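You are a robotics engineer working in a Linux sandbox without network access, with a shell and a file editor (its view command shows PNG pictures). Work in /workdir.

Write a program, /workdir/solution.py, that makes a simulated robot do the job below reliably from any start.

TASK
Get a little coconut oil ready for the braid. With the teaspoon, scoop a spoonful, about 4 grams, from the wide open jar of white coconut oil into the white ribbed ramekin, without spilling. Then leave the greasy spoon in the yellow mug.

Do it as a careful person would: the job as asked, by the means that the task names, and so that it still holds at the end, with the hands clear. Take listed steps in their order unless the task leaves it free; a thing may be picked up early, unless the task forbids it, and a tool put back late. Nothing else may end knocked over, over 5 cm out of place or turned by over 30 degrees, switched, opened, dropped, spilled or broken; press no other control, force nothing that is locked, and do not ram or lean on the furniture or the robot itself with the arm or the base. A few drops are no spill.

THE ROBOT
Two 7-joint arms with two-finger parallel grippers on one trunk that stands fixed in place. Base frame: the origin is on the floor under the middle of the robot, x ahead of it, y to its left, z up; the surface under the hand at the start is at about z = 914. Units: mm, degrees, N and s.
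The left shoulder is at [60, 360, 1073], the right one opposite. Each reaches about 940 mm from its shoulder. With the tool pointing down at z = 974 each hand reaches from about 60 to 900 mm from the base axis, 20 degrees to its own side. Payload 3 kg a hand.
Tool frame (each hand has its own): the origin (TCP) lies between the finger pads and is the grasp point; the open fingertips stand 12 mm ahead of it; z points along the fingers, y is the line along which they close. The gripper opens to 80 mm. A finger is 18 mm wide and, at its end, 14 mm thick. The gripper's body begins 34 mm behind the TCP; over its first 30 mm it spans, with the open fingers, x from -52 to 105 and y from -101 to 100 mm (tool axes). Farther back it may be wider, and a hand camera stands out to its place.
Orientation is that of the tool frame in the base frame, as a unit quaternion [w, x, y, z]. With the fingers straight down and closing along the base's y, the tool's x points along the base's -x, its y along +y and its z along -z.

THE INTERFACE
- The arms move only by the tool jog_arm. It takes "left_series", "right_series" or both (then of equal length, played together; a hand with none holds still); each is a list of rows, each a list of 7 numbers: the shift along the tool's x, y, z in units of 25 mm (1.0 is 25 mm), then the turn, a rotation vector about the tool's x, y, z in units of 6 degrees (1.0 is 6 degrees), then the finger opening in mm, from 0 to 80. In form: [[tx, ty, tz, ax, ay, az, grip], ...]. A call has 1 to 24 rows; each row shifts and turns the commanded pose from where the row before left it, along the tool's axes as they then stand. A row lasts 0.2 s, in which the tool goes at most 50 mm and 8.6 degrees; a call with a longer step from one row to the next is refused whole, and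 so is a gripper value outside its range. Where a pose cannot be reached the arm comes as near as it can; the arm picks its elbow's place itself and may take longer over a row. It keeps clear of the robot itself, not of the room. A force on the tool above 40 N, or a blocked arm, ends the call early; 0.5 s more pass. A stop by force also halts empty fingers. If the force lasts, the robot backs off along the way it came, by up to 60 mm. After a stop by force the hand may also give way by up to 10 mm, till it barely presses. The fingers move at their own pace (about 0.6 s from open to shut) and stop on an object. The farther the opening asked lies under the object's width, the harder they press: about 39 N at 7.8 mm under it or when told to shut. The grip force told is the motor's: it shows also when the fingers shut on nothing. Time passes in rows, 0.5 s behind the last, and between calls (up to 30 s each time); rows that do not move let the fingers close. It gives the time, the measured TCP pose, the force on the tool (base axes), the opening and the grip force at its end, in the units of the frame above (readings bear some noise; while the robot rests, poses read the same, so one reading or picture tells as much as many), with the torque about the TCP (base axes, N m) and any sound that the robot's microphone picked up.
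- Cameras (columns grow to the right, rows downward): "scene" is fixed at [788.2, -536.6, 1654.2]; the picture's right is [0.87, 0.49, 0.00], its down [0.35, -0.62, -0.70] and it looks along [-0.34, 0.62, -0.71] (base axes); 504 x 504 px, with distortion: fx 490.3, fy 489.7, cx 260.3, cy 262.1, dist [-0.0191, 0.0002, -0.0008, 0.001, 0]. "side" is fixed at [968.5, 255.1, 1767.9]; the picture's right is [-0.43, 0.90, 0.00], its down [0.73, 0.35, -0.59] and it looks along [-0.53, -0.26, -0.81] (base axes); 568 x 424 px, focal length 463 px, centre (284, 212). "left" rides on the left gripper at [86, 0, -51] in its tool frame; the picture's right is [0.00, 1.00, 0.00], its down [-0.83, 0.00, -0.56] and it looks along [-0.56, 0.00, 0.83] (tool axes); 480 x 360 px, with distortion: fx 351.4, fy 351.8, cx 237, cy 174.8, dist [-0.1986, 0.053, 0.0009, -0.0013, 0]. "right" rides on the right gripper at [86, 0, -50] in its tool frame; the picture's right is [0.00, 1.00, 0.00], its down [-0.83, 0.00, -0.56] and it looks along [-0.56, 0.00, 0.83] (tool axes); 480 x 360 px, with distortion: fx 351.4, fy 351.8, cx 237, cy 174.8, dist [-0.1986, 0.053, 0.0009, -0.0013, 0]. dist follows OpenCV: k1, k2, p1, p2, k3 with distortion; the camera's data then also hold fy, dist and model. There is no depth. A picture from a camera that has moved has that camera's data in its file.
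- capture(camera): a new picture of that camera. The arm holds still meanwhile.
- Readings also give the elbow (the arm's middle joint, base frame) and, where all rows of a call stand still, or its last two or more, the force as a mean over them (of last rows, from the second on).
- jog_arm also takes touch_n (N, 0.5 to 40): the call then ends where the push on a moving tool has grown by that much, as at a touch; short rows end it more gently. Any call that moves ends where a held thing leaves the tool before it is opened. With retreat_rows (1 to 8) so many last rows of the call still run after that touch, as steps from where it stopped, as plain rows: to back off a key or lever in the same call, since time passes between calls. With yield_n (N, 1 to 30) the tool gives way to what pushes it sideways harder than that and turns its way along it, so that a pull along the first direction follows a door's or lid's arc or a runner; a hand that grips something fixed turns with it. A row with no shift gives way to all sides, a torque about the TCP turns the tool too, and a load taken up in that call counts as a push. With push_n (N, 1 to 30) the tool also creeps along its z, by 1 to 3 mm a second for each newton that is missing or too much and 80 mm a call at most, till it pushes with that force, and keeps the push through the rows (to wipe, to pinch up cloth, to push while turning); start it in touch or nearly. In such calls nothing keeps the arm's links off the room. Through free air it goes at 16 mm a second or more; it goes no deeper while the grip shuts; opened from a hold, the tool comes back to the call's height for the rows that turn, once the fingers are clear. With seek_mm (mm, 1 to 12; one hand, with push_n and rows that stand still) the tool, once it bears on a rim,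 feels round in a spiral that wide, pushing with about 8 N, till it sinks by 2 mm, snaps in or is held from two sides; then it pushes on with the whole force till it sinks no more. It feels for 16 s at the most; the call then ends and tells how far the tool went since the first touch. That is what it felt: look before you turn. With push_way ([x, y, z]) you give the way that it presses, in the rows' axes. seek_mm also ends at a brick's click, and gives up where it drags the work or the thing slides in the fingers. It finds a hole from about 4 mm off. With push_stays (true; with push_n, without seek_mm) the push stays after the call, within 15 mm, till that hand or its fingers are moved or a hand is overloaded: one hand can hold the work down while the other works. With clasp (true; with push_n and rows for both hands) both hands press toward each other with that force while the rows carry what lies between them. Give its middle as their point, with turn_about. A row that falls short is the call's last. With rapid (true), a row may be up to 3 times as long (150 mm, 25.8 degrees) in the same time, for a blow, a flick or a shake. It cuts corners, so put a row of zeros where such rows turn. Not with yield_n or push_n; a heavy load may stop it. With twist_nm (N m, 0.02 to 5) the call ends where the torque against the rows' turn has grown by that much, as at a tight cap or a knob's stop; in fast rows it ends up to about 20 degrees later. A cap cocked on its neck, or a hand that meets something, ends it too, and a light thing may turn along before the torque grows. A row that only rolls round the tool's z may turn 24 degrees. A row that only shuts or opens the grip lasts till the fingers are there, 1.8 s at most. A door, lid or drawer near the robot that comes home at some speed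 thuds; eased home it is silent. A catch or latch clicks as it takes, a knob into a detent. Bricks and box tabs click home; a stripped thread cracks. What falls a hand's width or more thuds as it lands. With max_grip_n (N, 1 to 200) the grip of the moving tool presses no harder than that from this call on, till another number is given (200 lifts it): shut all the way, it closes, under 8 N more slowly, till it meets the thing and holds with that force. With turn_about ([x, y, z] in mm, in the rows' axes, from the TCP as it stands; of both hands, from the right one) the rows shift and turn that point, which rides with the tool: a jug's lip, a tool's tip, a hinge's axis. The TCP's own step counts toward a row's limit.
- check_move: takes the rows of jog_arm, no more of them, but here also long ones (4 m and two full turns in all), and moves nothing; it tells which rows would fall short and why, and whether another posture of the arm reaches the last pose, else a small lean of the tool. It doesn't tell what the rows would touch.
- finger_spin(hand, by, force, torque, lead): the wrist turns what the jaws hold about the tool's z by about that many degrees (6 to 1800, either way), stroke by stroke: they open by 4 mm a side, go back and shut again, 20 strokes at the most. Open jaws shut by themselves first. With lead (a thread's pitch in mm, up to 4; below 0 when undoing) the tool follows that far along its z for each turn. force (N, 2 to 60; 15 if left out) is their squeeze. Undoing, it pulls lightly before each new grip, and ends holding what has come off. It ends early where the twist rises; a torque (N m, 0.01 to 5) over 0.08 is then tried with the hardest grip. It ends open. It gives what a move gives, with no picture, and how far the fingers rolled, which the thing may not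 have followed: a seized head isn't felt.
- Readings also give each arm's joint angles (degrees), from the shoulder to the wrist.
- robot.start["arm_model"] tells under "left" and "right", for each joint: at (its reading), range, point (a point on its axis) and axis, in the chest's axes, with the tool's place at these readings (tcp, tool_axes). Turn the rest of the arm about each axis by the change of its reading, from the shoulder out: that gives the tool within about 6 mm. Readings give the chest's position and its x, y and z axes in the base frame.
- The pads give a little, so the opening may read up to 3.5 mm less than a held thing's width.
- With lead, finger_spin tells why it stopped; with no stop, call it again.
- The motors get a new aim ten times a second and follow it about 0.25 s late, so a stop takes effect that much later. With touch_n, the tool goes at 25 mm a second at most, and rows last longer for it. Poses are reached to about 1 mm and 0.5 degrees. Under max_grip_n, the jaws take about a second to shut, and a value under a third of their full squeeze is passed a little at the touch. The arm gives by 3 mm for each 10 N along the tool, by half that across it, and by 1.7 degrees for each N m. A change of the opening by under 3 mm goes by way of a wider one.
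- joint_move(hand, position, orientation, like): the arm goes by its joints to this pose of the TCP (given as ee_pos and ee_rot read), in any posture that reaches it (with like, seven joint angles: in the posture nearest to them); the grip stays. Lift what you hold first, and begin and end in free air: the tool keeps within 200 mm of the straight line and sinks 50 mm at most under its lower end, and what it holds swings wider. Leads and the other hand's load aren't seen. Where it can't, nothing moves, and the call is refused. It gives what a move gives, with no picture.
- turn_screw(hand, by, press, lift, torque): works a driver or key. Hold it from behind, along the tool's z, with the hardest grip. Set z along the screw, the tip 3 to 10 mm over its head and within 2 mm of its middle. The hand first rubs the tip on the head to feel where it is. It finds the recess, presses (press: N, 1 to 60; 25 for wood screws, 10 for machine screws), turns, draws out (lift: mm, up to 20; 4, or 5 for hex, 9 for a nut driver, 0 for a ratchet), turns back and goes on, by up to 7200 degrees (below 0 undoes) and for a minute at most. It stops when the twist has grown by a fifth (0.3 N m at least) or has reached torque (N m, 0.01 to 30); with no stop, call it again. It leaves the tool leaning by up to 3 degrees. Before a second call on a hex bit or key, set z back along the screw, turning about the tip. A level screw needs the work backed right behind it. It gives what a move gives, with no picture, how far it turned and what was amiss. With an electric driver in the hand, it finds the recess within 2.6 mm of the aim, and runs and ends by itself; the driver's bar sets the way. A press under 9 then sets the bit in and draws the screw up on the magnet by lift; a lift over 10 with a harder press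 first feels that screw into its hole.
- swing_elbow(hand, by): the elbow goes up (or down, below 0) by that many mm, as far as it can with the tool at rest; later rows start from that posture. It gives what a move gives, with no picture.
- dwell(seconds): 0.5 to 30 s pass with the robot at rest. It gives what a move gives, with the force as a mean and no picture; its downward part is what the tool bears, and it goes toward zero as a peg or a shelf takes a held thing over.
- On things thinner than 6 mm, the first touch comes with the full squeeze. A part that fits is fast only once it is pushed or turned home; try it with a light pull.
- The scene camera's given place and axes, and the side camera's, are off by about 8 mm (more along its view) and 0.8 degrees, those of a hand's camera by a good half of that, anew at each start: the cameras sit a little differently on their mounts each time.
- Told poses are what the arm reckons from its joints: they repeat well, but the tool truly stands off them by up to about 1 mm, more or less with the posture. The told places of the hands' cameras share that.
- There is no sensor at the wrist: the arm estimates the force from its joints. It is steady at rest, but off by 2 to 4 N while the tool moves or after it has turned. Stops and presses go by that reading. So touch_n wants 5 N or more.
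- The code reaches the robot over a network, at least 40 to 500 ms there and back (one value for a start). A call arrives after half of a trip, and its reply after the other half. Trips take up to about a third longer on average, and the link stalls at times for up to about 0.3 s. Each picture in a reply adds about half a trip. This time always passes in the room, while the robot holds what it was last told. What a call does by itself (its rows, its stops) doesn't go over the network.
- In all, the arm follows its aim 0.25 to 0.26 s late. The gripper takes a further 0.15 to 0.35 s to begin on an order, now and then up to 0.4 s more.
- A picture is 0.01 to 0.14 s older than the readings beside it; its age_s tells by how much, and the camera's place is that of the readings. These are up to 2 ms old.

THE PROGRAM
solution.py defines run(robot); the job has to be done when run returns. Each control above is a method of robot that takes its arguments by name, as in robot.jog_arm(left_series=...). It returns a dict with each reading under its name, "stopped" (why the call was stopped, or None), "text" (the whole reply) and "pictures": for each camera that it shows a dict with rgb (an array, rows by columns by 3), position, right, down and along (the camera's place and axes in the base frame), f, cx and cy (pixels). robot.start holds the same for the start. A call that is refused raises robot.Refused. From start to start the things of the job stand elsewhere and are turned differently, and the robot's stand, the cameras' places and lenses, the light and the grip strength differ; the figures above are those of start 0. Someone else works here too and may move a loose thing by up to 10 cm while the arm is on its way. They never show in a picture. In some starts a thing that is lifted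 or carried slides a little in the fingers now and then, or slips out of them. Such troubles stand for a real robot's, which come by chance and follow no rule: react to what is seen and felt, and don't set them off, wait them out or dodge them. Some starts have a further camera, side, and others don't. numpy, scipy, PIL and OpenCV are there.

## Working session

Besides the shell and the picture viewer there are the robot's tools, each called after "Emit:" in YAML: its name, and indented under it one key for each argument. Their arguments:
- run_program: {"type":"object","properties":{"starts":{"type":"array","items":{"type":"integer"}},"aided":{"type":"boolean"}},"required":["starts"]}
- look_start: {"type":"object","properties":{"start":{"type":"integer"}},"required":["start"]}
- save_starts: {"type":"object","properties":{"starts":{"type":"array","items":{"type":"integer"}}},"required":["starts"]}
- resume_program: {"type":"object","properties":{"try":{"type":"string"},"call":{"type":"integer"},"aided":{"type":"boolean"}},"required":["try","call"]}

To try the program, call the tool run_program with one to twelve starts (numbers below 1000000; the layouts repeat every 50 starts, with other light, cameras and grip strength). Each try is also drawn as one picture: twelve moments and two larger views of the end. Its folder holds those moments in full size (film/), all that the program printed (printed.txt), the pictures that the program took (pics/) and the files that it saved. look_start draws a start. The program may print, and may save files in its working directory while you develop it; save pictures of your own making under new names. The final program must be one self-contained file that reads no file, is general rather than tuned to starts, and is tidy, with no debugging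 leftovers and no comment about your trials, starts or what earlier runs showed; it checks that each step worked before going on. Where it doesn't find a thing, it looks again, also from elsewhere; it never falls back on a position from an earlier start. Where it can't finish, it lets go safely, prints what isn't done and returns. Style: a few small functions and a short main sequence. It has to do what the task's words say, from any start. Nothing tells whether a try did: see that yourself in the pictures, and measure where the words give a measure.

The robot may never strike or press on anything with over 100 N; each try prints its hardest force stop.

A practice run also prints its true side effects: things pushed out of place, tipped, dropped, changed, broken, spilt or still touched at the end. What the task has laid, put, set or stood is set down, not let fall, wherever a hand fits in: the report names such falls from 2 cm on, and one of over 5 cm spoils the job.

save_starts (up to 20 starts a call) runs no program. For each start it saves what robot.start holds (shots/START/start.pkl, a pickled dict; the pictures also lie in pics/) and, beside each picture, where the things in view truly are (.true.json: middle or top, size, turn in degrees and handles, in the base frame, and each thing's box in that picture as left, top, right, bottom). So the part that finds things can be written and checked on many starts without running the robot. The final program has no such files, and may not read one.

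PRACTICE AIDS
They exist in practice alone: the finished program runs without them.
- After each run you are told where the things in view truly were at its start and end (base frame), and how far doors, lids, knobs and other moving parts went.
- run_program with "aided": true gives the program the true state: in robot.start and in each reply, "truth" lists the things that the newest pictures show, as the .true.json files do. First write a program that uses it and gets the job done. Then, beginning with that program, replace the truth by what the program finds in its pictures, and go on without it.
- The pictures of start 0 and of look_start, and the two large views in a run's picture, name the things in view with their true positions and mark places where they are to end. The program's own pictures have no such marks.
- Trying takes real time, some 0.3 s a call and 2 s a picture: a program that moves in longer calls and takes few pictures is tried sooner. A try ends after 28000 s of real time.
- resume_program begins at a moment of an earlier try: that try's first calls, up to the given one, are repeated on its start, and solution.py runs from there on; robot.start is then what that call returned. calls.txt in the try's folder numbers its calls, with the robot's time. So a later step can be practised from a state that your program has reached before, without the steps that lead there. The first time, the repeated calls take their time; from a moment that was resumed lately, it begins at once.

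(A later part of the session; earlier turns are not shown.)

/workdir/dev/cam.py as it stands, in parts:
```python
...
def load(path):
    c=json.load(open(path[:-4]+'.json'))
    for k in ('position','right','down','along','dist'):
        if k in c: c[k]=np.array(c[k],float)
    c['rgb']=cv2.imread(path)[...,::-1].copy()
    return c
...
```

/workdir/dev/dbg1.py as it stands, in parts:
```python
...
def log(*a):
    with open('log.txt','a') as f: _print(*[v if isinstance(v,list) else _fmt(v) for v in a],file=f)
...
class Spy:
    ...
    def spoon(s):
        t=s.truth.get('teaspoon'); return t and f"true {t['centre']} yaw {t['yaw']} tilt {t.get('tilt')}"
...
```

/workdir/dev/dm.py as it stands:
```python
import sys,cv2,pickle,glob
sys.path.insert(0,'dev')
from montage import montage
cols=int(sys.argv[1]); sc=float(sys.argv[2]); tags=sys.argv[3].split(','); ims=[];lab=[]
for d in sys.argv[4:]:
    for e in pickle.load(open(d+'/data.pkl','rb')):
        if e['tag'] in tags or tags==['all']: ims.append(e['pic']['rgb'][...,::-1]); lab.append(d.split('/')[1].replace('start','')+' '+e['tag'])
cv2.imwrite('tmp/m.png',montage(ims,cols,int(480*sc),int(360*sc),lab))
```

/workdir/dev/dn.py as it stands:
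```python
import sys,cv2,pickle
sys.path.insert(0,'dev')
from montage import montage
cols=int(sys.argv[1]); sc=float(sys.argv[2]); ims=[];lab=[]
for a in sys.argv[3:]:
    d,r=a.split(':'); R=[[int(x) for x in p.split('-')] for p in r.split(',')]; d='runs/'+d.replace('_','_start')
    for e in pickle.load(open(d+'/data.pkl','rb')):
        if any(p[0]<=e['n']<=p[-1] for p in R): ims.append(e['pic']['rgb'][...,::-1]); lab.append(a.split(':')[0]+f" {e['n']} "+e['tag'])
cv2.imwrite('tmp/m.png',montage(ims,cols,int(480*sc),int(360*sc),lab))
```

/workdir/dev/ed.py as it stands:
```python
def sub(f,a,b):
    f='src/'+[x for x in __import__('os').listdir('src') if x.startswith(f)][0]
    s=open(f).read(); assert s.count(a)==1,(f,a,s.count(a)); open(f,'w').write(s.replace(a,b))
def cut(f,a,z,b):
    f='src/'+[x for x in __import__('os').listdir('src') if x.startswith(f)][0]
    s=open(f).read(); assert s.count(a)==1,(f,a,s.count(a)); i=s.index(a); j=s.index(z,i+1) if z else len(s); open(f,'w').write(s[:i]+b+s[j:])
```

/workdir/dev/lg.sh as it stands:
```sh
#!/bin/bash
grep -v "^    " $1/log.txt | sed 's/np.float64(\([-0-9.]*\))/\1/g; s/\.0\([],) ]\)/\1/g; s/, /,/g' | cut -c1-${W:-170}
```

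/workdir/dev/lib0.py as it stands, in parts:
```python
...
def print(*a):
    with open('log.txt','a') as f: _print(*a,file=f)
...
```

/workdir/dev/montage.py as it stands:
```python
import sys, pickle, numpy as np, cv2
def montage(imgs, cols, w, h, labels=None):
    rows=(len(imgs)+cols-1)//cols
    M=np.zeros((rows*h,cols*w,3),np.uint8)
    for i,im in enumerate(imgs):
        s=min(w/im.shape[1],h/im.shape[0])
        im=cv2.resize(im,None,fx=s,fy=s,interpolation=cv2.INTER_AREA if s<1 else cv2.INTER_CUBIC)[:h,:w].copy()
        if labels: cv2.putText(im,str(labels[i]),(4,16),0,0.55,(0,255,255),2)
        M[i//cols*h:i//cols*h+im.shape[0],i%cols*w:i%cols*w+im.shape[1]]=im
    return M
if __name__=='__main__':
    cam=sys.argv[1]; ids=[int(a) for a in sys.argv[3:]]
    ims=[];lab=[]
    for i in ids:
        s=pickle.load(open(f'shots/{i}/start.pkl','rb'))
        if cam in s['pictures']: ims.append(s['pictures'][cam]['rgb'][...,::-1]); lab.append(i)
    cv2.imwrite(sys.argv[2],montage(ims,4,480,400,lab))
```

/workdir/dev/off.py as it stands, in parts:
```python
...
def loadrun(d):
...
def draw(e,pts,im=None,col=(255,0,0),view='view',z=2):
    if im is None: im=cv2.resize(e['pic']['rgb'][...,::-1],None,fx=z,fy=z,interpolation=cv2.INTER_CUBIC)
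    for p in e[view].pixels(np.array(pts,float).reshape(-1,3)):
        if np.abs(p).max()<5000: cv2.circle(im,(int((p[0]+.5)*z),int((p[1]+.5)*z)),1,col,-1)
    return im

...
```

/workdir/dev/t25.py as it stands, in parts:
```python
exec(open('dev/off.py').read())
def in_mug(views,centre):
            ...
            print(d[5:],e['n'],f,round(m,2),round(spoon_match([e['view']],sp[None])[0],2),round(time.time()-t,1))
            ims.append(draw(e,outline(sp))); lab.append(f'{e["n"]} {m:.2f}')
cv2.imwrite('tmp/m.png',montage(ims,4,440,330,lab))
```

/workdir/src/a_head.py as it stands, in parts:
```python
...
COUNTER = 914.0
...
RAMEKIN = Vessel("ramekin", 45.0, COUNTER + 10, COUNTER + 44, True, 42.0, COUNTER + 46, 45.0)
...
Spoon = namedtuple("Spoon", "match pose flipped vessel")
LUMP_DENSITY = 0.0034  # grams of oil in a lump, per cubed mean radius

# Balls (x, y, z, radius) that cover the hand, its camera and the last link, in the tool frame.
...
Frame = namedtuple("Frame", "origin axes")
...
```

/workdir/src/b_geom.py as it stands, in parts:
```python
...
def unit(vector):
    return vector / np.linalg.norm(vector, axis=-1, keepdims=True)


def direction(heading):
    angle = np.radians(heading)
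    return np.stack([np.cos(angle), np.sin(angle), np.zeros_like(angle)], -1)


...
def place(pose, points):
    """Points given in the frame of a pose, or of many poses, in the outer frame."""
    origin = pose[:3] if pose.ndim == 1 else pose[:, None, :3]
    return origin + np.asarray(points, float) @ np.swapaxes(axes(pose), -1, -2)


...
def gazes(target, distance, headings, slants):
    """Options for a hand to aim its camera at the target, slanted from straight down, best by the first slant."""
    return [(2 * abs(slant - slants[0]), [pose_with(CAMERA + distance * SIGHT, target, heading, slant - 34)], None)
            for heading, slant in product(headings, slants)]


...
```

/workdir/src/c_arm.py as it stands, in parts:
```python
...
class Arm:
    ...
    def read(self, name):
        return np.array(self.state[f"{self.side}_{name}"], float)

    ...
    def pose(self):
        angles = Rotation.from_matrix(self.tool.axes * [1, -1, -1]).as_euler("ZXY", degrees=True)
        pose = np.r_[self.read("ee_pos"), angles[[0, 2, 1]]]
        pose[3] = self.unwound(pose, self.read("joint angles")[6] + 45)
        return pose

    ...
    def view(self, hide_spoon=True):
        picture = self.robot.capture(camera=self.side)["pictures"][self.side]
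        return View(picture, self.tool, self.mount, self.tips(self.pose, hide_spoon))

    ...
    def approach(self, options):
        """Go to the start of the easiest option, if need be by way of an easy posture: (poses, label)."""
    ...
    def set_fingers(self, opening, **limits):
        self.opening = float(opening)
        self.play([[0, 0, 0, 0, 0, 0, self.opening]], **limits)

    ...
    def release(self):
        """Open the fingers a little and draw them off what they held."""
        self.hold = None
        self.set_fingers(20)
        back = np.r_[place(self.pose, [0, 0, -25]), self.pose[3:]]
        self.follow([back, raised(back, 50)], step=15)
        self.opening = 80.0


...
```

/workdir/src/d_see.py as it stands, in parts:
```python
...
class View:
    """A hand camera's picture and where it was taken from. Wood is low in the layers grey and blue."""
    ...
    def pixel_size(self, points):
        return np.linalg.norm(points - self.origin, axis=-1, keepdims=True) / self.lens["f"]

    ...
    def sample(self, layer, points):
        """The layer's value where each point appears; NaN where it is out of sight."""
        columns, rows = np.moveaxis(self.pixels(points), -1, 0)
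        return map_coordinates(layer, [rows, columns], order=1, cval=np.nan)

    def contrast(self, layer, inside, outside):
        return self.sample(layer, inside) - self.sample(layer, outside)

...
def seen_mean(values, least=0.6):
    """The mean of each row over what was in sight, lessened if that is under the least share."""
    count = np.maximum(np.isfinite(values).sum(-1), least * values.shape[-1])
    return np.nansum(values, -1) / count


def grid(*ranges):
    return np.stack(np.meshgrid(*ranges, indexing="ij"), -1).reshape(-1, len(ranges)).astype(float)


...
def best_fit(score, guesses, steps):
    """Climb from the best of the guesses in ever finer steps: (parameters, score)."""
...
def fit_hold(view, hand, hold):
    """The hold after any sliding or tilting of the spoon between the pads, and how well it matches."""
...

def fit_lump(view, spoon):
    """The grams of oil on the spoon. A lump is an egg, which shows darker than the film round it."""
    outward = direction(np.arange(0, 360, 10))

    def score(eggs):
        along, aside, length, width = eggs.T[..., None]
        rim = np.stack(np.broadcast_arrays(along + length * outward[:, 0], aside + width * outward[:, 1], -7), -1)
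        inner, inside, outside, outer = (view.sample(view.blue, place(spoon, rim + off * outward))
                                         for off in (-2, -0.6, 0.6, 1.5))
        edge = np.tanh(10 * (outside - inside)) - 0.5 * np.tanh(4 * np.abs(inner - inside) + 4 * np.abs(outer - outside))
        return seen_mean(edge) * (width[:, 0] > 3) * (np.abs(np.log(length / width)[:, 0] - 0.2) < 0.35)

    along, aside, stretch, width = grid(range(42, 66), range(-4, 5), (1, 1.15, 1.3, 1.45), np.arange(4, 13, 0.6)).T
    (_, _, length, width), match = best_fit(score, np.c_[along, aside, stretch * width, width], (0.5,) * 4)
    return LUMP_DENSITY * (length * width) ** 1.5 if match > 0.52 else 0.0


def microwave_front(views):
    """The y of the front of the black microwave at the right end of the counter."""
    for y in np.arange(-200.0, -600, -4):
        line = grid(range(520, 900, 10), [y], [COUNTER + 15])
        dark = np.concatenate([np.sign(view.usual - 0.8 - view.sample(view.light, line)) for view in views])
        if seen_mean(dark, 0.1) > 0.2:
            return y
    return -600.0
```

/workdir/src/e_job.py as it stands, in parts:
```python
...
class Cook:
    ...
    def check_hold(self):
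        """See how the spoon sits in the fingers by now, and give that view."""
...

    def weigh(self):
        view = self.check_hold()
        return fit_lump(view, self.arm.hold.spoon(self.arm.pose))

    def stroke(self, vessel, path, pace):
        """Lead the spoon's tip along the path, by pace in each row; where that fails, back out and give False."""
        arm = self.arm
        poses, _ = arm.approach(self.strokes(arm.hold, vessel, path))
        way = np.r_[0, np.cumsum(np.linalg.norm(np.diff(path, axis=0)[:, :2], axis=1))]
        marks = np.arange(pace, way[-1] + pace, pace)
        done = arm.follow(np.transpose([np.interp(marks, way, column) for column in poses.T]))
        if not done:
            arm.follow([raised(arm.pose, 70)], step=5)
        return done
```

```bash
cd /workdir; for d in runs/025*; do echo == $d; cat $d/printed.txt; dev/lg.sh $d | sed -n '/^> scoop/,$p' | grep -v "^> [cwl]"; done; python dev/dm.py 5 0.7 weigh,check_hold,locate_ramekin,locate_mug,stow_spoon runs/025_start11 runs/025_start13
```

```text
== runs/025_start11
Not done: a spoonful of oil in the ramekin and the spoon in the mug (the spoon does not bring up a spoonful).
> scoop call 28
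 vessel jar [614.5,-158.7] match 0.72 err [0.5,0.3]
 hold (-13.16,7.86,34.31) match 0.73 mid [622.1,-176.1,1058] [119.7,5,-0.1] true [623,-177,1058] yaw 120 tilt 6
 chose right (140,0) effort 0.0
 hold (-12.9,7.86,35.75) match 0.65 mid [650,-188.4,1027.9] [139.9,16.6,-0] true [650,-188,1028] yaw 140 tilt 16
 lump 0 ([44.8,-4.4,10.7,10.2],0.13)
 vessel jar [614.8,-159.2] match 0.7 err [0.8,-0.2]
 hold (-13.01,7.86,33.69) match 0.66 mid [628.8,-172.8,1057.8] [135,4.6,0] true [629,-173,1058] yaw 135 tilt 6
 chose right (140,0) effort 0.0
 hold (-12.86,7.86,34.19) match 0.69 mid [649.9,-188.7,1027.4] [140,15.5,0.3] true [651,-189,1028] yaw 140 tilt 15
 lump 0 ([41.2,0.5,16,14.1],0.34)
 vessel jar [614,-158.7] match 0.66 err [0,0.3]
 hold (-13.05,7.86,32.62) match 0.7 mid [628.7,-173.4,1058.8] [135,3.6,-0.3] true [630,-174,1058] yaw 135 tilt 5
 chose right (140,0) effort 0.0
 hold (-12.75,7.86,34.06) match 0.64 mid [649.3,-188.8,1028.3] [140.4,16.7,-0.1] true [650,-189,1029] yaw 140 tilt 16
 lump 0 ([43.5,-3.4,10.9,10.8],0.1)
 vessel jar [613.3,-158] match 0.71 err [-0.7,1]
 hold (-12.97,7.86,32.69) match 0.67 mid [628.1,-172.5,1057.4] [134.8,3.6,0.1] true [629,-173,1057] yaw 135 tilt 5
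 chose right (140,0) effort 0.0
 hold (-12.82,7.86,34.06) match 0.69 mid [648.8,-187.7,1027.5] [140,16.4,-0.1] true [649,-187,1028] yaw 140 tilt 16
 lump 0 ([66.8,0.8,10,11.7],0.21)
 vessel jar [613.5,-158] match 0.71 err [-0.5,1]
 hold (-12.97,7.86,32.75) match 0.67 mid [627.4,-171.4,1057.6] [135.1,3.8,0.1] true [628,-172,1058] yaw 135 tilt 5
 chose right (140,0) effort 0.0
 hold (-12.82,7.86,33.56) match 0.65 mid [649,-187.9,1027] [140.2,15.7,0.5] true [649,-188,1027] yaw 140 tilt 16
 lump 0 ([63.2,2,13.1,15.2],0.17)
 vessel jar [618,-162.8] match 0.64 err [4,-3.8]
 hold (-13.01,7.86,32.62) match 0.68 mid [627.9,-171.8,1058.7] [134.8,3.7,-0.2] true [629,-173,1058] yaw 135 tilt 5
 chose right (140,0) effort 0.0
 hold (-12.34,7.86,27.57) match 0.59 mid [653.6,-193.2,1029.7] [140.1,9.8,0.1] true [654,-193,1030] yaw 140 tilt 10
 lump 0 ([43.1,-4.6,11.1,9.7],0.11)
 chose right [600,40,914,150,0,0] effort 0.0
END 154.7 true [602,40,921] yaw 150 tilt 5
== runs/025_start12
About 4.2 g of oil are in the ramekin, and the spoon is in the mug.
> scoop call 43
 vessel jar [741.7,5.5] match 0.58 err [-2.3,-1.5]
 hold (-11.36,7.86,37.88) match 0.7 mid [721.7,17,1056.4] [330.2,8.8,0.2] true [719,18,1057] yaw -30 tilt 10
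 chose right (320,0) effort 86.47
 hold (-11.51,7.86,36.57) match 0.63 mid [707,36.4,1030.2] [319.6,13.7,0.4] true [705,38,1031] yaw -40 tilt 12
 lump 6.29 ([54.8,0.8,13.7,11],0.57)
 vessel jar [744.2,5.7] match 0.6 err [0.2,-1.3]
 hold (-11.36,7.86,33.51) match 0.68 mid [723.3,15.8,1056.5] [330,4.8,-0.3] true [721,18,1057] yaw -30 tilt 6
 chose right (320,0) effort 101.19
 hold (-7.09,7.86,36.19) match 0.63 mid [705.4,38.5,1027.9] [319.8,17.7,-0.1] true [705,40,1029] yaw -40 tilt 17
 lump 4.2 ([56.8,0.9,12.1,9.5],0.8)
 vessel ramekin [573.5,-154.5] match 0.98 err [0.5,-2.5]
 hold (-7.73,7.86,35.01) match 0.72 mid [552.7,-133.6,1023.3] [314.9,6.1,-0.2] true [552,-132,1024] yaw -45 tilt 6
 chose right (310,0) effort 0.0
 hold (-7.61,7.86,29.19) match 0.77 mid [545.7,-122.5,1003.1] [310,14.7,-0.2] true [545,-120,1005] yaw -50 tilt 16
 lump 0 ([53.1,0.4,6,4.5],0.44)
> stow_spoon call 73
 vessel mug [748,-125.2] match 0.49 err [-1.7,0.3]
 hold (-8.06,7.86,30.13) match 0.76 mid [726.5,-109.1,1073.9] [315.2,0.9,0] true [725,-107,1075] yaw -45 tilt 3
 chose right (280,0) effort 87.71
> sees_spoon_in mug call 82
 vessel mug [748.8,-126.2] match 0.86 err [1,-2]
 propped (0.61,[740.9,-97.4,986.8,283.2,54,0],False,'mug') mid [742.2,-102.9,990.9] true [743,-106,983] yaw -78 tilt 64
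 vessel ramekin [573.3,-154.7] match 1.04 err [0.3,-2.7]
END 163.2 true [743,-106,983] yaw -78 tilt 64
== runs/025_start13
Not done: a spoonful of oil in the ramekin and the spoon in the mug (the spoon does not bring up a spoonful).
> scoop call 43
 vessel jar [478,-172.7] match 0.62 err [1,-1.7]
 hold (-14.51,7.86,34) match 0.69 mid [459.9,-162.5,1059.3] [330,5,0.1] true [458,-162,1058] yaw -30 tilt 6
 chose right (330,0) effort 0.0
 hold (-14.78,7.86,36.12) match 0.63 mid [438.2,-150.3,1026.9] [330.1,17.2,-0.3] true [437,-149,1027] yaw -30 tilt 16
 lump 0 ([48.8,1.1,10.5,11.2],0.47)
 vessel jar [477.5,-172.2] match 0.6 err [0.5,-1.2]
 hold (-14.48,7.86,33.5) match 0.64 mid [461.9,-164,1057.7] [330.3,4.8,0.2] true [460,-163,1057] yaw -30 tilt 6
 chose right (330,0) effort 0.0
 hold (-14.96,7.86,34.88) match 0.56 mid [437.6,-149.2,1028] [330.5,16.3,-0.1] true [436,-148,1029] yaw -30 tilt 15
 lump 0 ([48.9,1.2,10.6,11.4],0.45)
 vessel jar [477.8,-172.5] match 0.57 err [0.8,-1.5]
 hold (-14.74,7.86,32.44) match 0.65 mid [461.5,-164.2,1057.7] [329.8,3.4,-0.1] true [460,-163,1058] yaw -31 tilt 4
 chose right (330,0) effort 2.82
 hold (-15.11,7.86,35.44) match 0.53 mid [437.9,-150.1,1027.4] [330.2,18.1,-0] true [436,-149,1028] yaw -30 tilt 16
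 lump 0 ([47.8,1.4,11.2,12.2],0.47)
 vessel jar [479.8,-173.2] match 0.59 err [2.8,-2.2]
 hold (-14.55,7.86,32.12) match 0.68 mid [462.2,-163.2,1058.7] [330,2.9,0.1] true [461,-162,1058] yaw -30 tilt 4
 chose right (320,0) effort 0.0
 hold (-14.02,7.86,32.81) match 0.5 mid [444.4,-144.1,1027.5] [319.9,15.9,-0.3] true [443,-143,1028] yaw -41 tilt 16
 lump 0 ([48.5,1.2,12.6,12.7],0.38)
 vessel jar [479.3,-173.7] match 0.6 err [2.3,-2.7]
 hold (-14.1,7.86,33.5) match 0.62 mid [466.8,-159.6,1058] [315.3,4.3,0.1] true [466,-159,1058] yaw -45 tilt 4
 chose right (320,0) effort 0.0
 hold (-15.04,7.86,34.44) match 0.56 mid [444,-145.2,1026.9] [320,16.3,-0] true [442,-144,1027] yaw -41 tilt 15
 lump 0 ([45.8,1.8,12.1,12.9],0.45)
 vessel jar [479.3,-173.5] match 0.59 err [2.3,-2.5]
 hold (-14.29,7.86,33.63) match 0.64 mid [466.4,-160.9,1058.6] [315.1,4.1,0.2] true [465,-160,1059] yaw -45 tilt 4
 chose right (320,0) effort 0.0
 hold (-14.74,7.86,34.81) match 0.48 mid [443.7,-144.4,1028.2] [319.8,16.3,-0.1] true [442,-143,1029] yaw -41 tilt 15
 lump 0 ([46.4,1.8,12.3,13],0.43)
 chose right [540,40,914,270,0,0] effort 0.0
END 195.5 true [541,42,921] yaw -90 tilt 1
```

View /workdir/tmp/m.png

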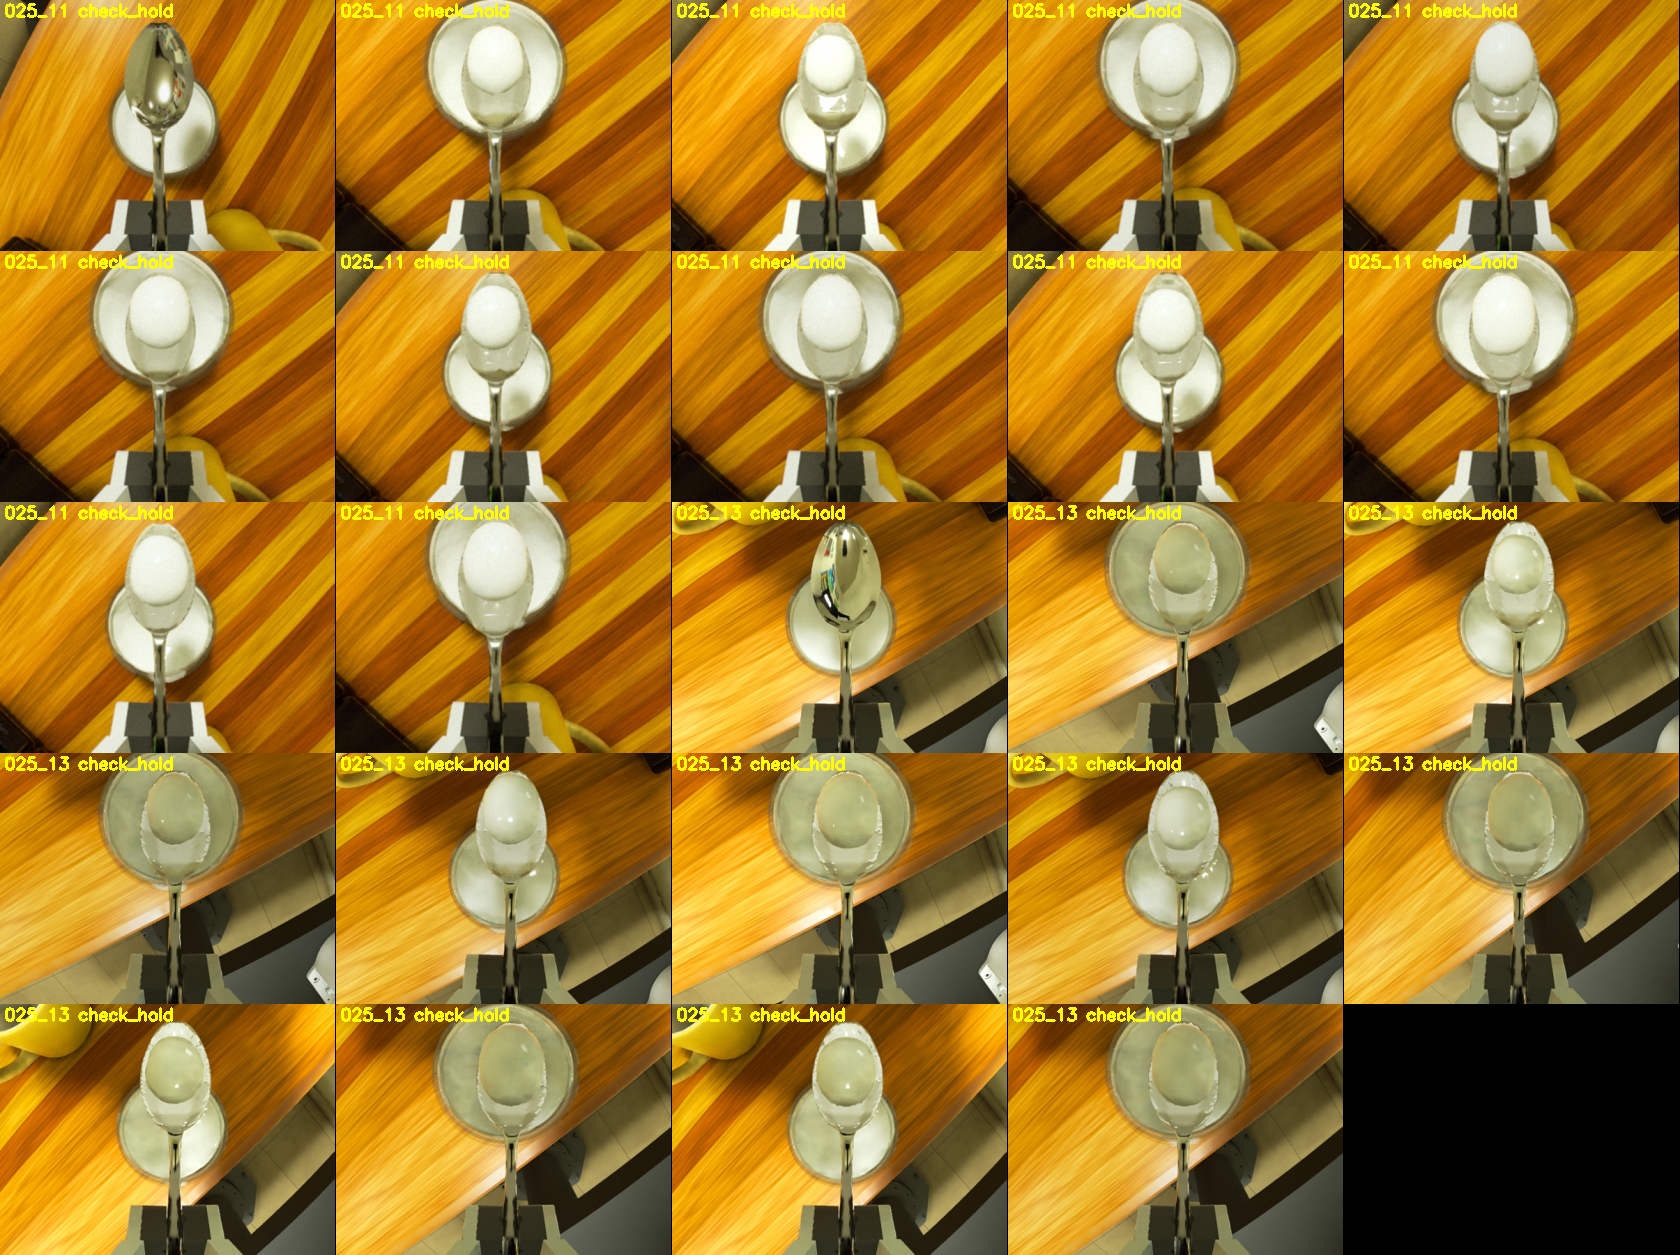

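```bash
cd /workdir && grep "^    " runs/025_start12/log.txt | tail -22 | cut -c1-75; python dev/dn.py 4 0.9 025_12:60-99
```

```text
    45 r 82.8 14 [578, 5, 1010] [-132, -32] w 6.2 F [1, -2, -2] q [14, 48, 
    46 r 86.0 13 [709, 24, 1068] [-30, -29] w 6.2 F [2, -5, -1] q [4, 41, 4
    50 r 89.5 6 [696, 42, 1080] [-40, 12] w 6.2 F [3, -2, -2] q [9, 58, 55,
    51 r 93.5 17 [720, 25, 1012] [-40, 14] w 6.2 F [3, -2, -3] q [6, 62, 53
    52 r 97.5 17 [697, 45, 1043] [-41, -23] w 6.2 F [3, -6, -2] q [9, 46, 4
    56 r 103.3 2 [710, 23, 1067] [-30, -29] w 6.2 F [2, -4, -2] q [5, 41, 4
    60 r 106.7 6 [698, 44, 1080] [-40, 16] w 6.0 F [6, -3, -2] q [16, 65, 5
    61 r 111.5 21 [723, 24, 1011] [-40, 17] w 6.0 F [4, -2, -2] q [18, 60, 
    62 r 116.3 21 [699, 44, 1041] [-40, -19] w 5.9 F [3, -4, -2] q [30, 39,
    66 r 123.6 10 [545, -126, 1034] [-45, -29] w 5.9 F [2, -5, -2] q [25, -
    70 r 126.2 2 [541, -116, 1015] [-50, -15] w 5.9 F [3, -4, 0] q [24, 1, 
    71 r 131.0 21 [551, -127, 994] [-50, 27] w 5.9 F [2, -2, -2] q [13, 10,
    72 r 135.8 21 [540, -116, 1016] [-50, -15] w 5.9 F [4, -4, -1] q [20, 1
    75 r 139.9 7 [718, -101, 1084] [-45, -29] w 5.9 F [2, -5, -2] q [22, 24
    79 r 144.0 10 [745, -103, 1111] [-80, 35] w 5.7 F [1, -1, -2] q [-1, 34
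    80 r 146.6 10 [746, -115, 1001] [-80, 30] w 5.7 F [2, 0, -3] q [2, 36, 
    81 r 147.8 1 [746, -115, 1001] [-80, 30] w 19.6 F [3, 0, -2] q [1, 36, 
    82 r 149.7 6 [748, -127, 1073] [-80, 30] w 19.7 F [4, -1, -3] q [0, 33,
    84 r 152.2 8 [730, -94, 1082] [-60, -29] w 79.8 F [3, -4, -2] q [27, 31
    87 r 156.7 6 [554, -124, 1034] [-60, -29] w 79.8 F [4, -5, -2] q [28, 4
    90 r 159.2 7 [682, -76, 1206] [-60, -29] w 79.8 F [2, -5, -2] q [29, 25
    92 r 163.2 16 [329, -400, 1301] [180, 0] w 79.8 F [0, -2, -2] q [6, -48
```

View /workdir/tmp/m.png

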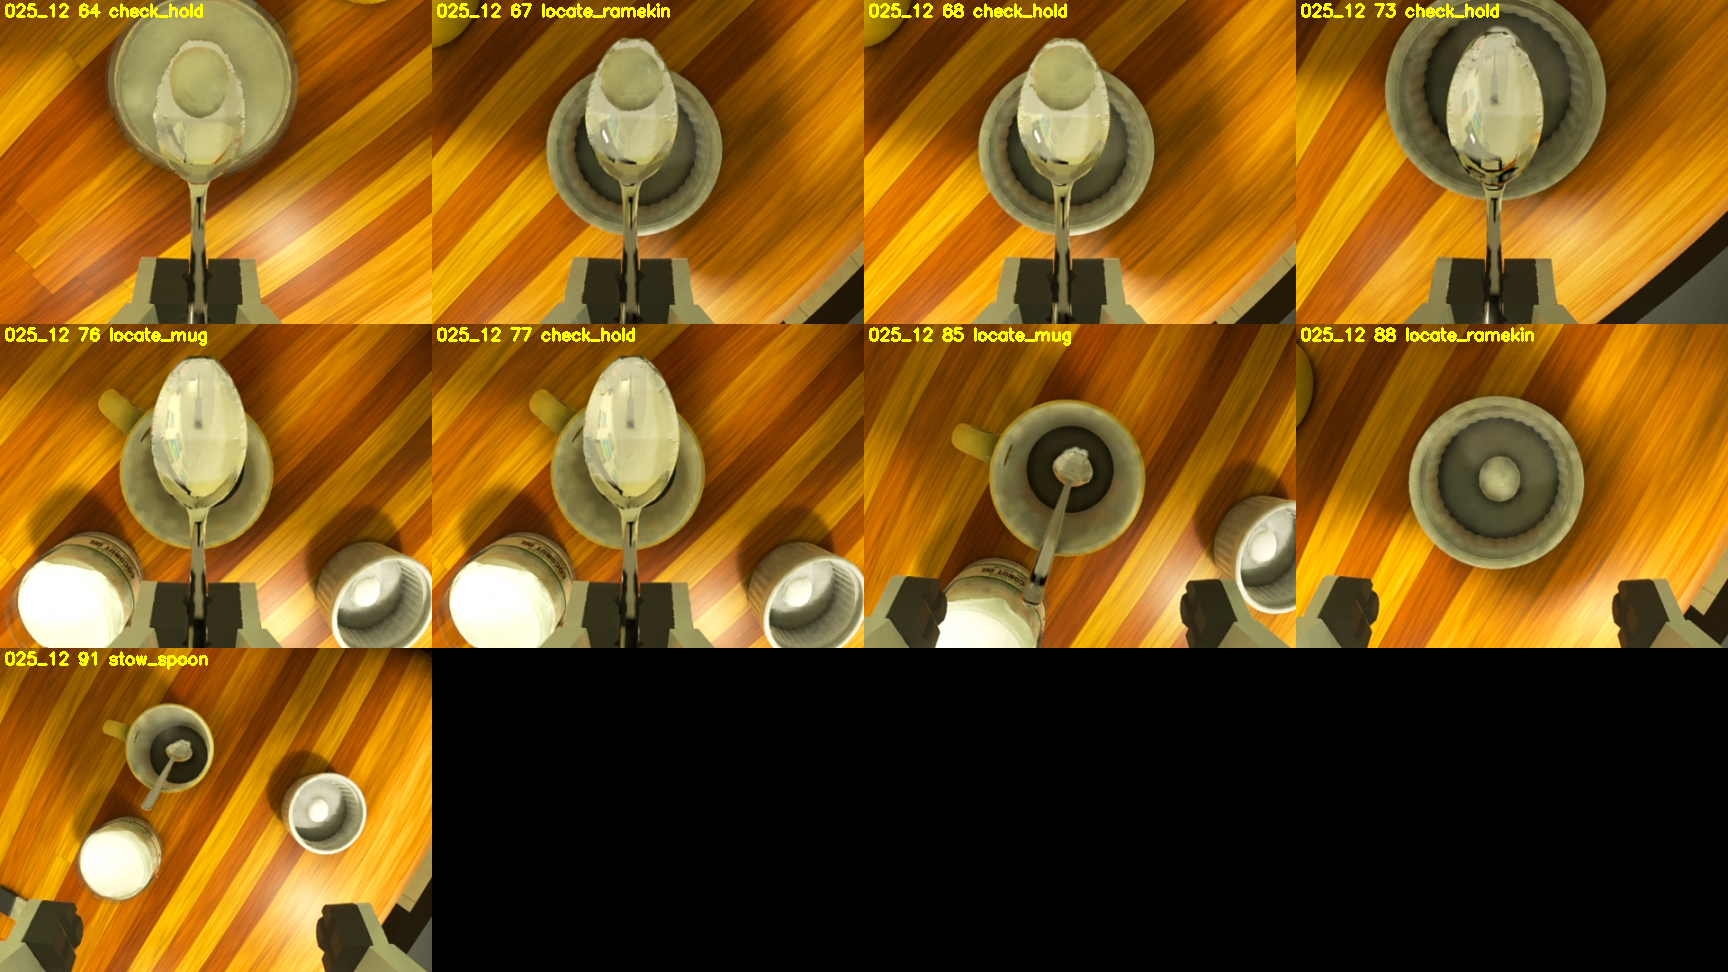

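```bash
cd /workdir && cat > dev/mklump.py <<'E'
exec(open('dev/off.py').read())
L=pickle.load(open('tmp/lumps.pkl','rb')) if os.path.exists('tmp/lumps.pkl') else {}
for d in sys.argv[1:]:
    for e in loadrun(d):
        if e['tag'] in('check_hold',):
            h,m=fit_hold(e['bare'],e['hand'],e['hold']); sp=h.spoon(e['hand'])
            if sp[4]<35: L[d[5:].replace('start','')+f' {e["n"]}']=(e['pic'],tuple(e['bare'].tool),tuple(e['mount']),sp)
pickle.dump(L,open('tmp/lumps.pkl','wb')); print(len(L))
E
python dev/mklump.py runs/023* runs/024* runs/025*
cat > dev/t26.py <<'E'
exec(open('dev/off.py').read())
def fit_oval(view, pose, guesses, biggest):
    angles=np.arange(0, 360, 10); outward = direction(angles); weight=1-0.6*outward[:,0]
    def score(ovals):
        size=np.insert(ovals[:,None,2:],2,1,-1)
        rim=np.insert(ovals[:,None,:2],2,0,-1)+size*outward
        normal=unit(outward/size)*2*view.pixel_size(pose[:3])
        across,along=(np.abs(view.contrast(view.blue,place(pose,rim+way),place(pose,rim-way))) for way in (normal,np.cross(normal,[0,0,1])))
        ok=(ovals[:,3]>4)&(ovals[:,3]<biggest)&(np.abs(np.log(ovals[:,2]/ovals[:,3])-0.15)<0.3)
        return seen_mean(weight*(across-along)/(across+along+0.04))*ok
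    return best_fit(score,guesses,(0.5,)*4)
L=pickle.load(open('tmp/lumps.pkl','rb')); ims=[];lab=[]
for k,(pic,tool,mount,sp) in L.items():
    v=View(pic,Frame(*tool),Frame(*mount)); pose=np.r_[place(sp,[54,0,-7]),sp[3:]]
    x,y,s,w=grid(range(-6,9),range(-3,4),(1,1.15,1.3),np.arange(4.5,13,0.7)).T
    t=time.time(); o,m=fit_oval(v,pose,np.c_[x,y,s*w,w],13.5); g=LUMP_DENSITY*(o[2]*o[3])**1.5
    e=dict(pic=pic,view=v); im=draw(e,place(pose,direction(np.arange(0,360,10))*[o[2],o[3],0]+[o[0],o[1],0]))
    ims.append(im[40:420,340:620]); lab.append(f'{k.split()[1]} {m:.2f} {g:.1f}')
print(time.time()-t)
cv2.imwrite('tmp/m.png',montage(ims,12,140,190,lab))
E
python dev/t26.py
```

```text
47
0.12201333045959473
```

View /workdir/tmp/m.png

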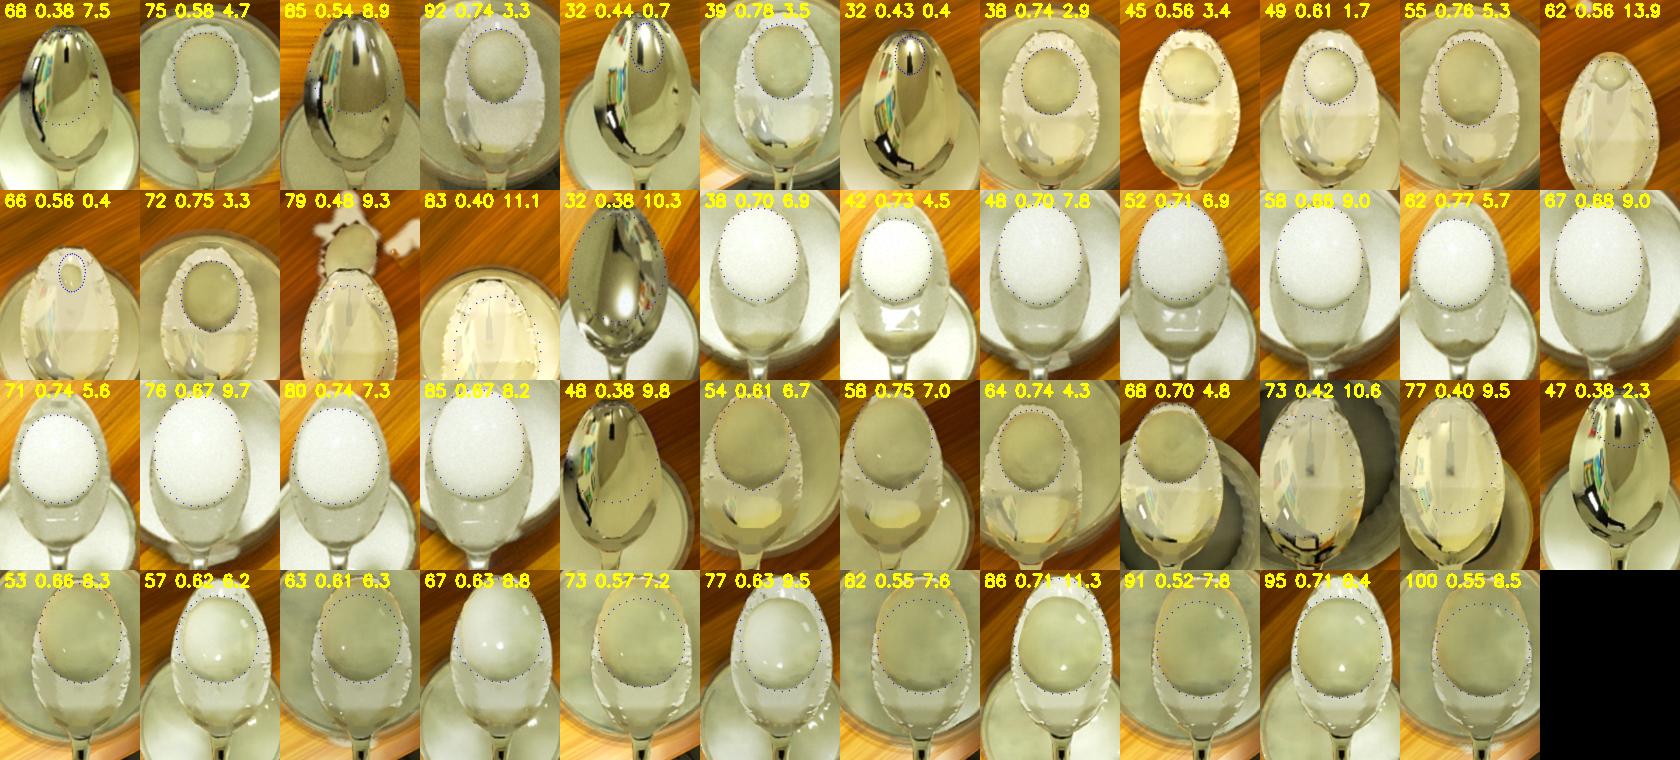

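```bash
cd /workdir && cat > dev/t26.py <<'E'
exec(open('dev/off.py').read())
def fit_oval(view, pose, guesses):
    outward = direction(np.arange(0, 360, 10))
    def score(ovals):
        middle, size = np.insert(ovals[:,None,:2],2,0,-1), np.insert(ovals[:,None,2:],2,1,-1)
        normal=unit(outward/size)*1.7*view.pixel_size(pose[:3])
        def change(share, way):
            rim = middle + share*size*outward
            return np.abs(view.contrast(view.blue,place(pose,rim+way),place(pose,rim-way)))
        across, along, within = change(1,normal), change(1,np.cross(normal,[0,0,1])), change(0.6,normal)
        edge=(across-along-within)/(across+along+within+0.04)
        ok=(ovals[:,3]>4)&(np.abs(np.log(ovals[:,2]/ovals[:,3])-0.15)<0.3)
        return ok*(seen_mean(edge)+seen_mean(edge[:,10:27]))/2
    return best_fit(score,guesses,(0.5,)*4)
L=pickle.load(open('tmp/lumps.pkl','rb')); ims=[];lab=[]
for k,(pic,tool,mount,sp) in L.items():
    v=View(pic,Frame(*tool),Frame(*mount)); pose=np.r_[place(sp,[54,0,-7]),sp[3:]]
    x,y,s,w=grid(range(-6,9),range(-3,4),(1,1.15,1.3),np.arange(4.5,13,0.7)).T
    t=time.time(); o,m=fit_oval(v,pose,np.c_[x,y,s*w,w]); g=0.036*(o[2]*o[3])
    e=dict(pic=pic,view=v); im=draw(e,place(pose,direction(np.arange(0,360,10))*[o[2],o[3],0]+[o[0],o[1],0]))
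    ims.append(im[40:420,340:620]); lab.append(f'{k.split()[1]} {m:.2f} {g:.1f}')
print(time.time()-t)
cv2.imwrite('tmp/m.png',montage(ims,12,140,190,lab))
E
python dev/t26.py
```

```text
0.15164709091186523
```

View /workdir/tmp/m.png

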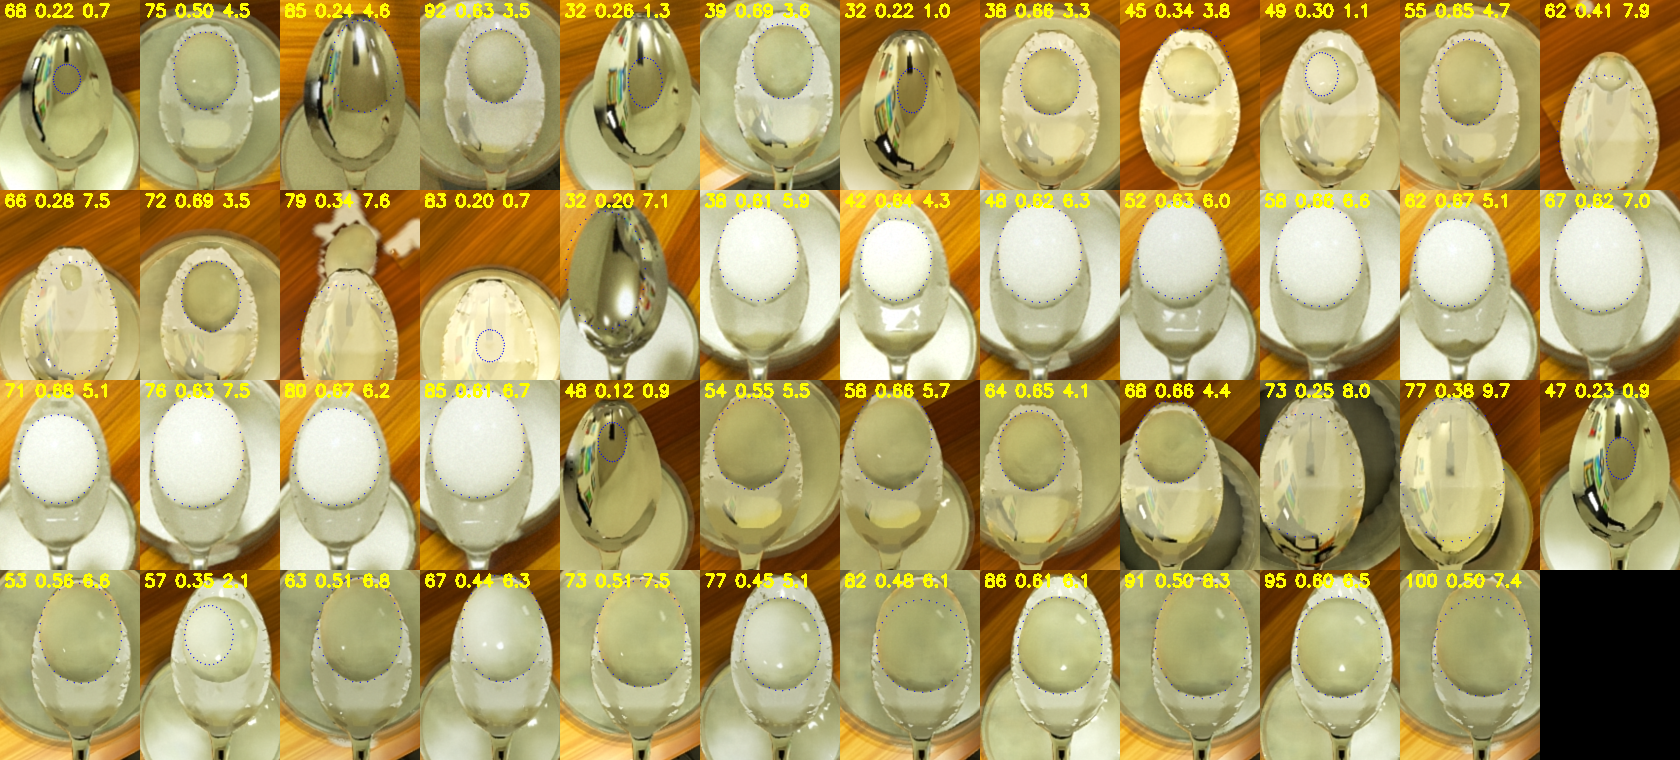

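```bash
cd /workdir && python - <<'E'
exec(open('dev/ed.py').read())
cut('d','def fit_lump(','def microwave_front(','''def fit_oval(view, pose, reach):
    """The mean radius of a smooth oval that lies flat within reach of the pose, or 0 if none shows."""
    outward = direction(np.arange(0, 360, 10))

    def score(ovals):
        middle, size = np.insert(ovals[:, None, :2], 2, 0, -1), np.insert(ovals[:, None, 2:], 2, 1, -1)
        normal = 2 * view.pixel_size(pose[:3]) * unit(outward / size)

        def change(share, way):
            shades = [view.sample(view.blue, place(pose, middle + share * size * outward + k * way)) for k in (-1, 0, 1)]
            return np.abs(np.diff(shades, axis=0)).sum(0)

        across, rest = change(1, normal), change(1, np.cross(normal, [0, 0, 1])) + 0.5 * change(0.55, normal)
        edge = (across - rest) / (across + rest + 0.04)
        x, y, length, width = ovals.T
        likely = (width > 5) & (np.abs(length / width - 1.1) < 0.4) & (np.hypot(x, y) + length < reach)
        return likely * (seen_mean(edge) + seen_mean(edge[:, outward[:, 0] < 0])) / 2

    x, y, stretch, width = grid(*[np.linspace(12 - reach, reach - 12, 15)] * 2, (0.85, 1, 1.15, 1.3), range(6, 17)).T
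    oval, match = best_fit(score, np.c_[x, y, stretch * width, width], (0.6,) * 4)
    return np.sqrt(oval[2] * oval[3]) * (match > 0.38)


''')
sub('a','''LUMP_DENSITY = 0.0034  # grams of oil in a lump, per cubed mean radius
''','''LUMP_RADIUS, DOLLOP_RADIUS = 10.5, 13.0  # of 4 g of oil, as it clings to the spoon and as it lies in the ramekin
''')
cut('e','    def weigh(','    def stroke(','''    def weigh_load(self):
        """The grams of oil on the spoon, by the size of the lump."""
        view = self.check_hold()
        spoon = self.arm.hold.spoon(self.arm.pose)
        return 4 * (fit_oval(view, np.r_[place(spoon, [54, 0, -7]), spoon[3:]], 19) / LUMP_RADIUS) ** 2

    def weigh_served(self):
        """The grams of oil in the ramekin, by the size of the dollop as seen past one side of the spoon or the other."""
        floor = np.r_[self.room.centres[RAMEKIN], COUNTER + 8, 0, 0, 0]
        for side in (-90, 90):
            self.arm.approach(gaze for heading in range(0, 360, 15)
                              for gaze in gazes(floor[:3] + 60 * direction(heading + side), 200, [heading], (5, 20)))
            radius = fit_oval(self.arm.view(), floor, 32)
            if radius:
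                break
        return 4 * (radius / DOLLOP_RADIUS) ** 2.5

''')
sub('c','self.set_fingers(20)','self.set_fingers(15)')
E
cat > dev/t26.py <<'E'
exec(open('dev/off.py').read())
LAST=[0]; _bf=best_fit
def best_fit(*a): LAST[0]=_bf(*a); return LAST[0]
L=pickle.load(open('tmp/lumps.pkl','rb')); ims=[];lab=[]
for k,(pic,tool,mount,sp) in L.items():
    if len(sys.argv)>1 and k<sys.argv[1]: continue
    v=View(pic,Frame(*tool),Frame(*mount)); pose=np.r_[place(sp,[54,0,-7]),sp[3:]]
    t=time.time(); fit_oval(v,pose,19); o,m=LAST[0]; g=4*(o[2]*o[3])/LUMP_RADIUS**2
    e=dict(pic=pic,view=v); im=draw(e,place(pose,direction(np.arange(0,360,10))*[o[2],o[3],0]+[o[0],o[1],0]))
    ims.append(im[40:420,340:620]); lab.append(f'{k.split()[1]} {m:.2f} {g:.1f}')
print(time.time()-t)
cv2.imwrite('tmp/m.png',montage(ims,12,140,190,lab))
E
python dev/t26.py
```

```text
0.47319650650024414
```

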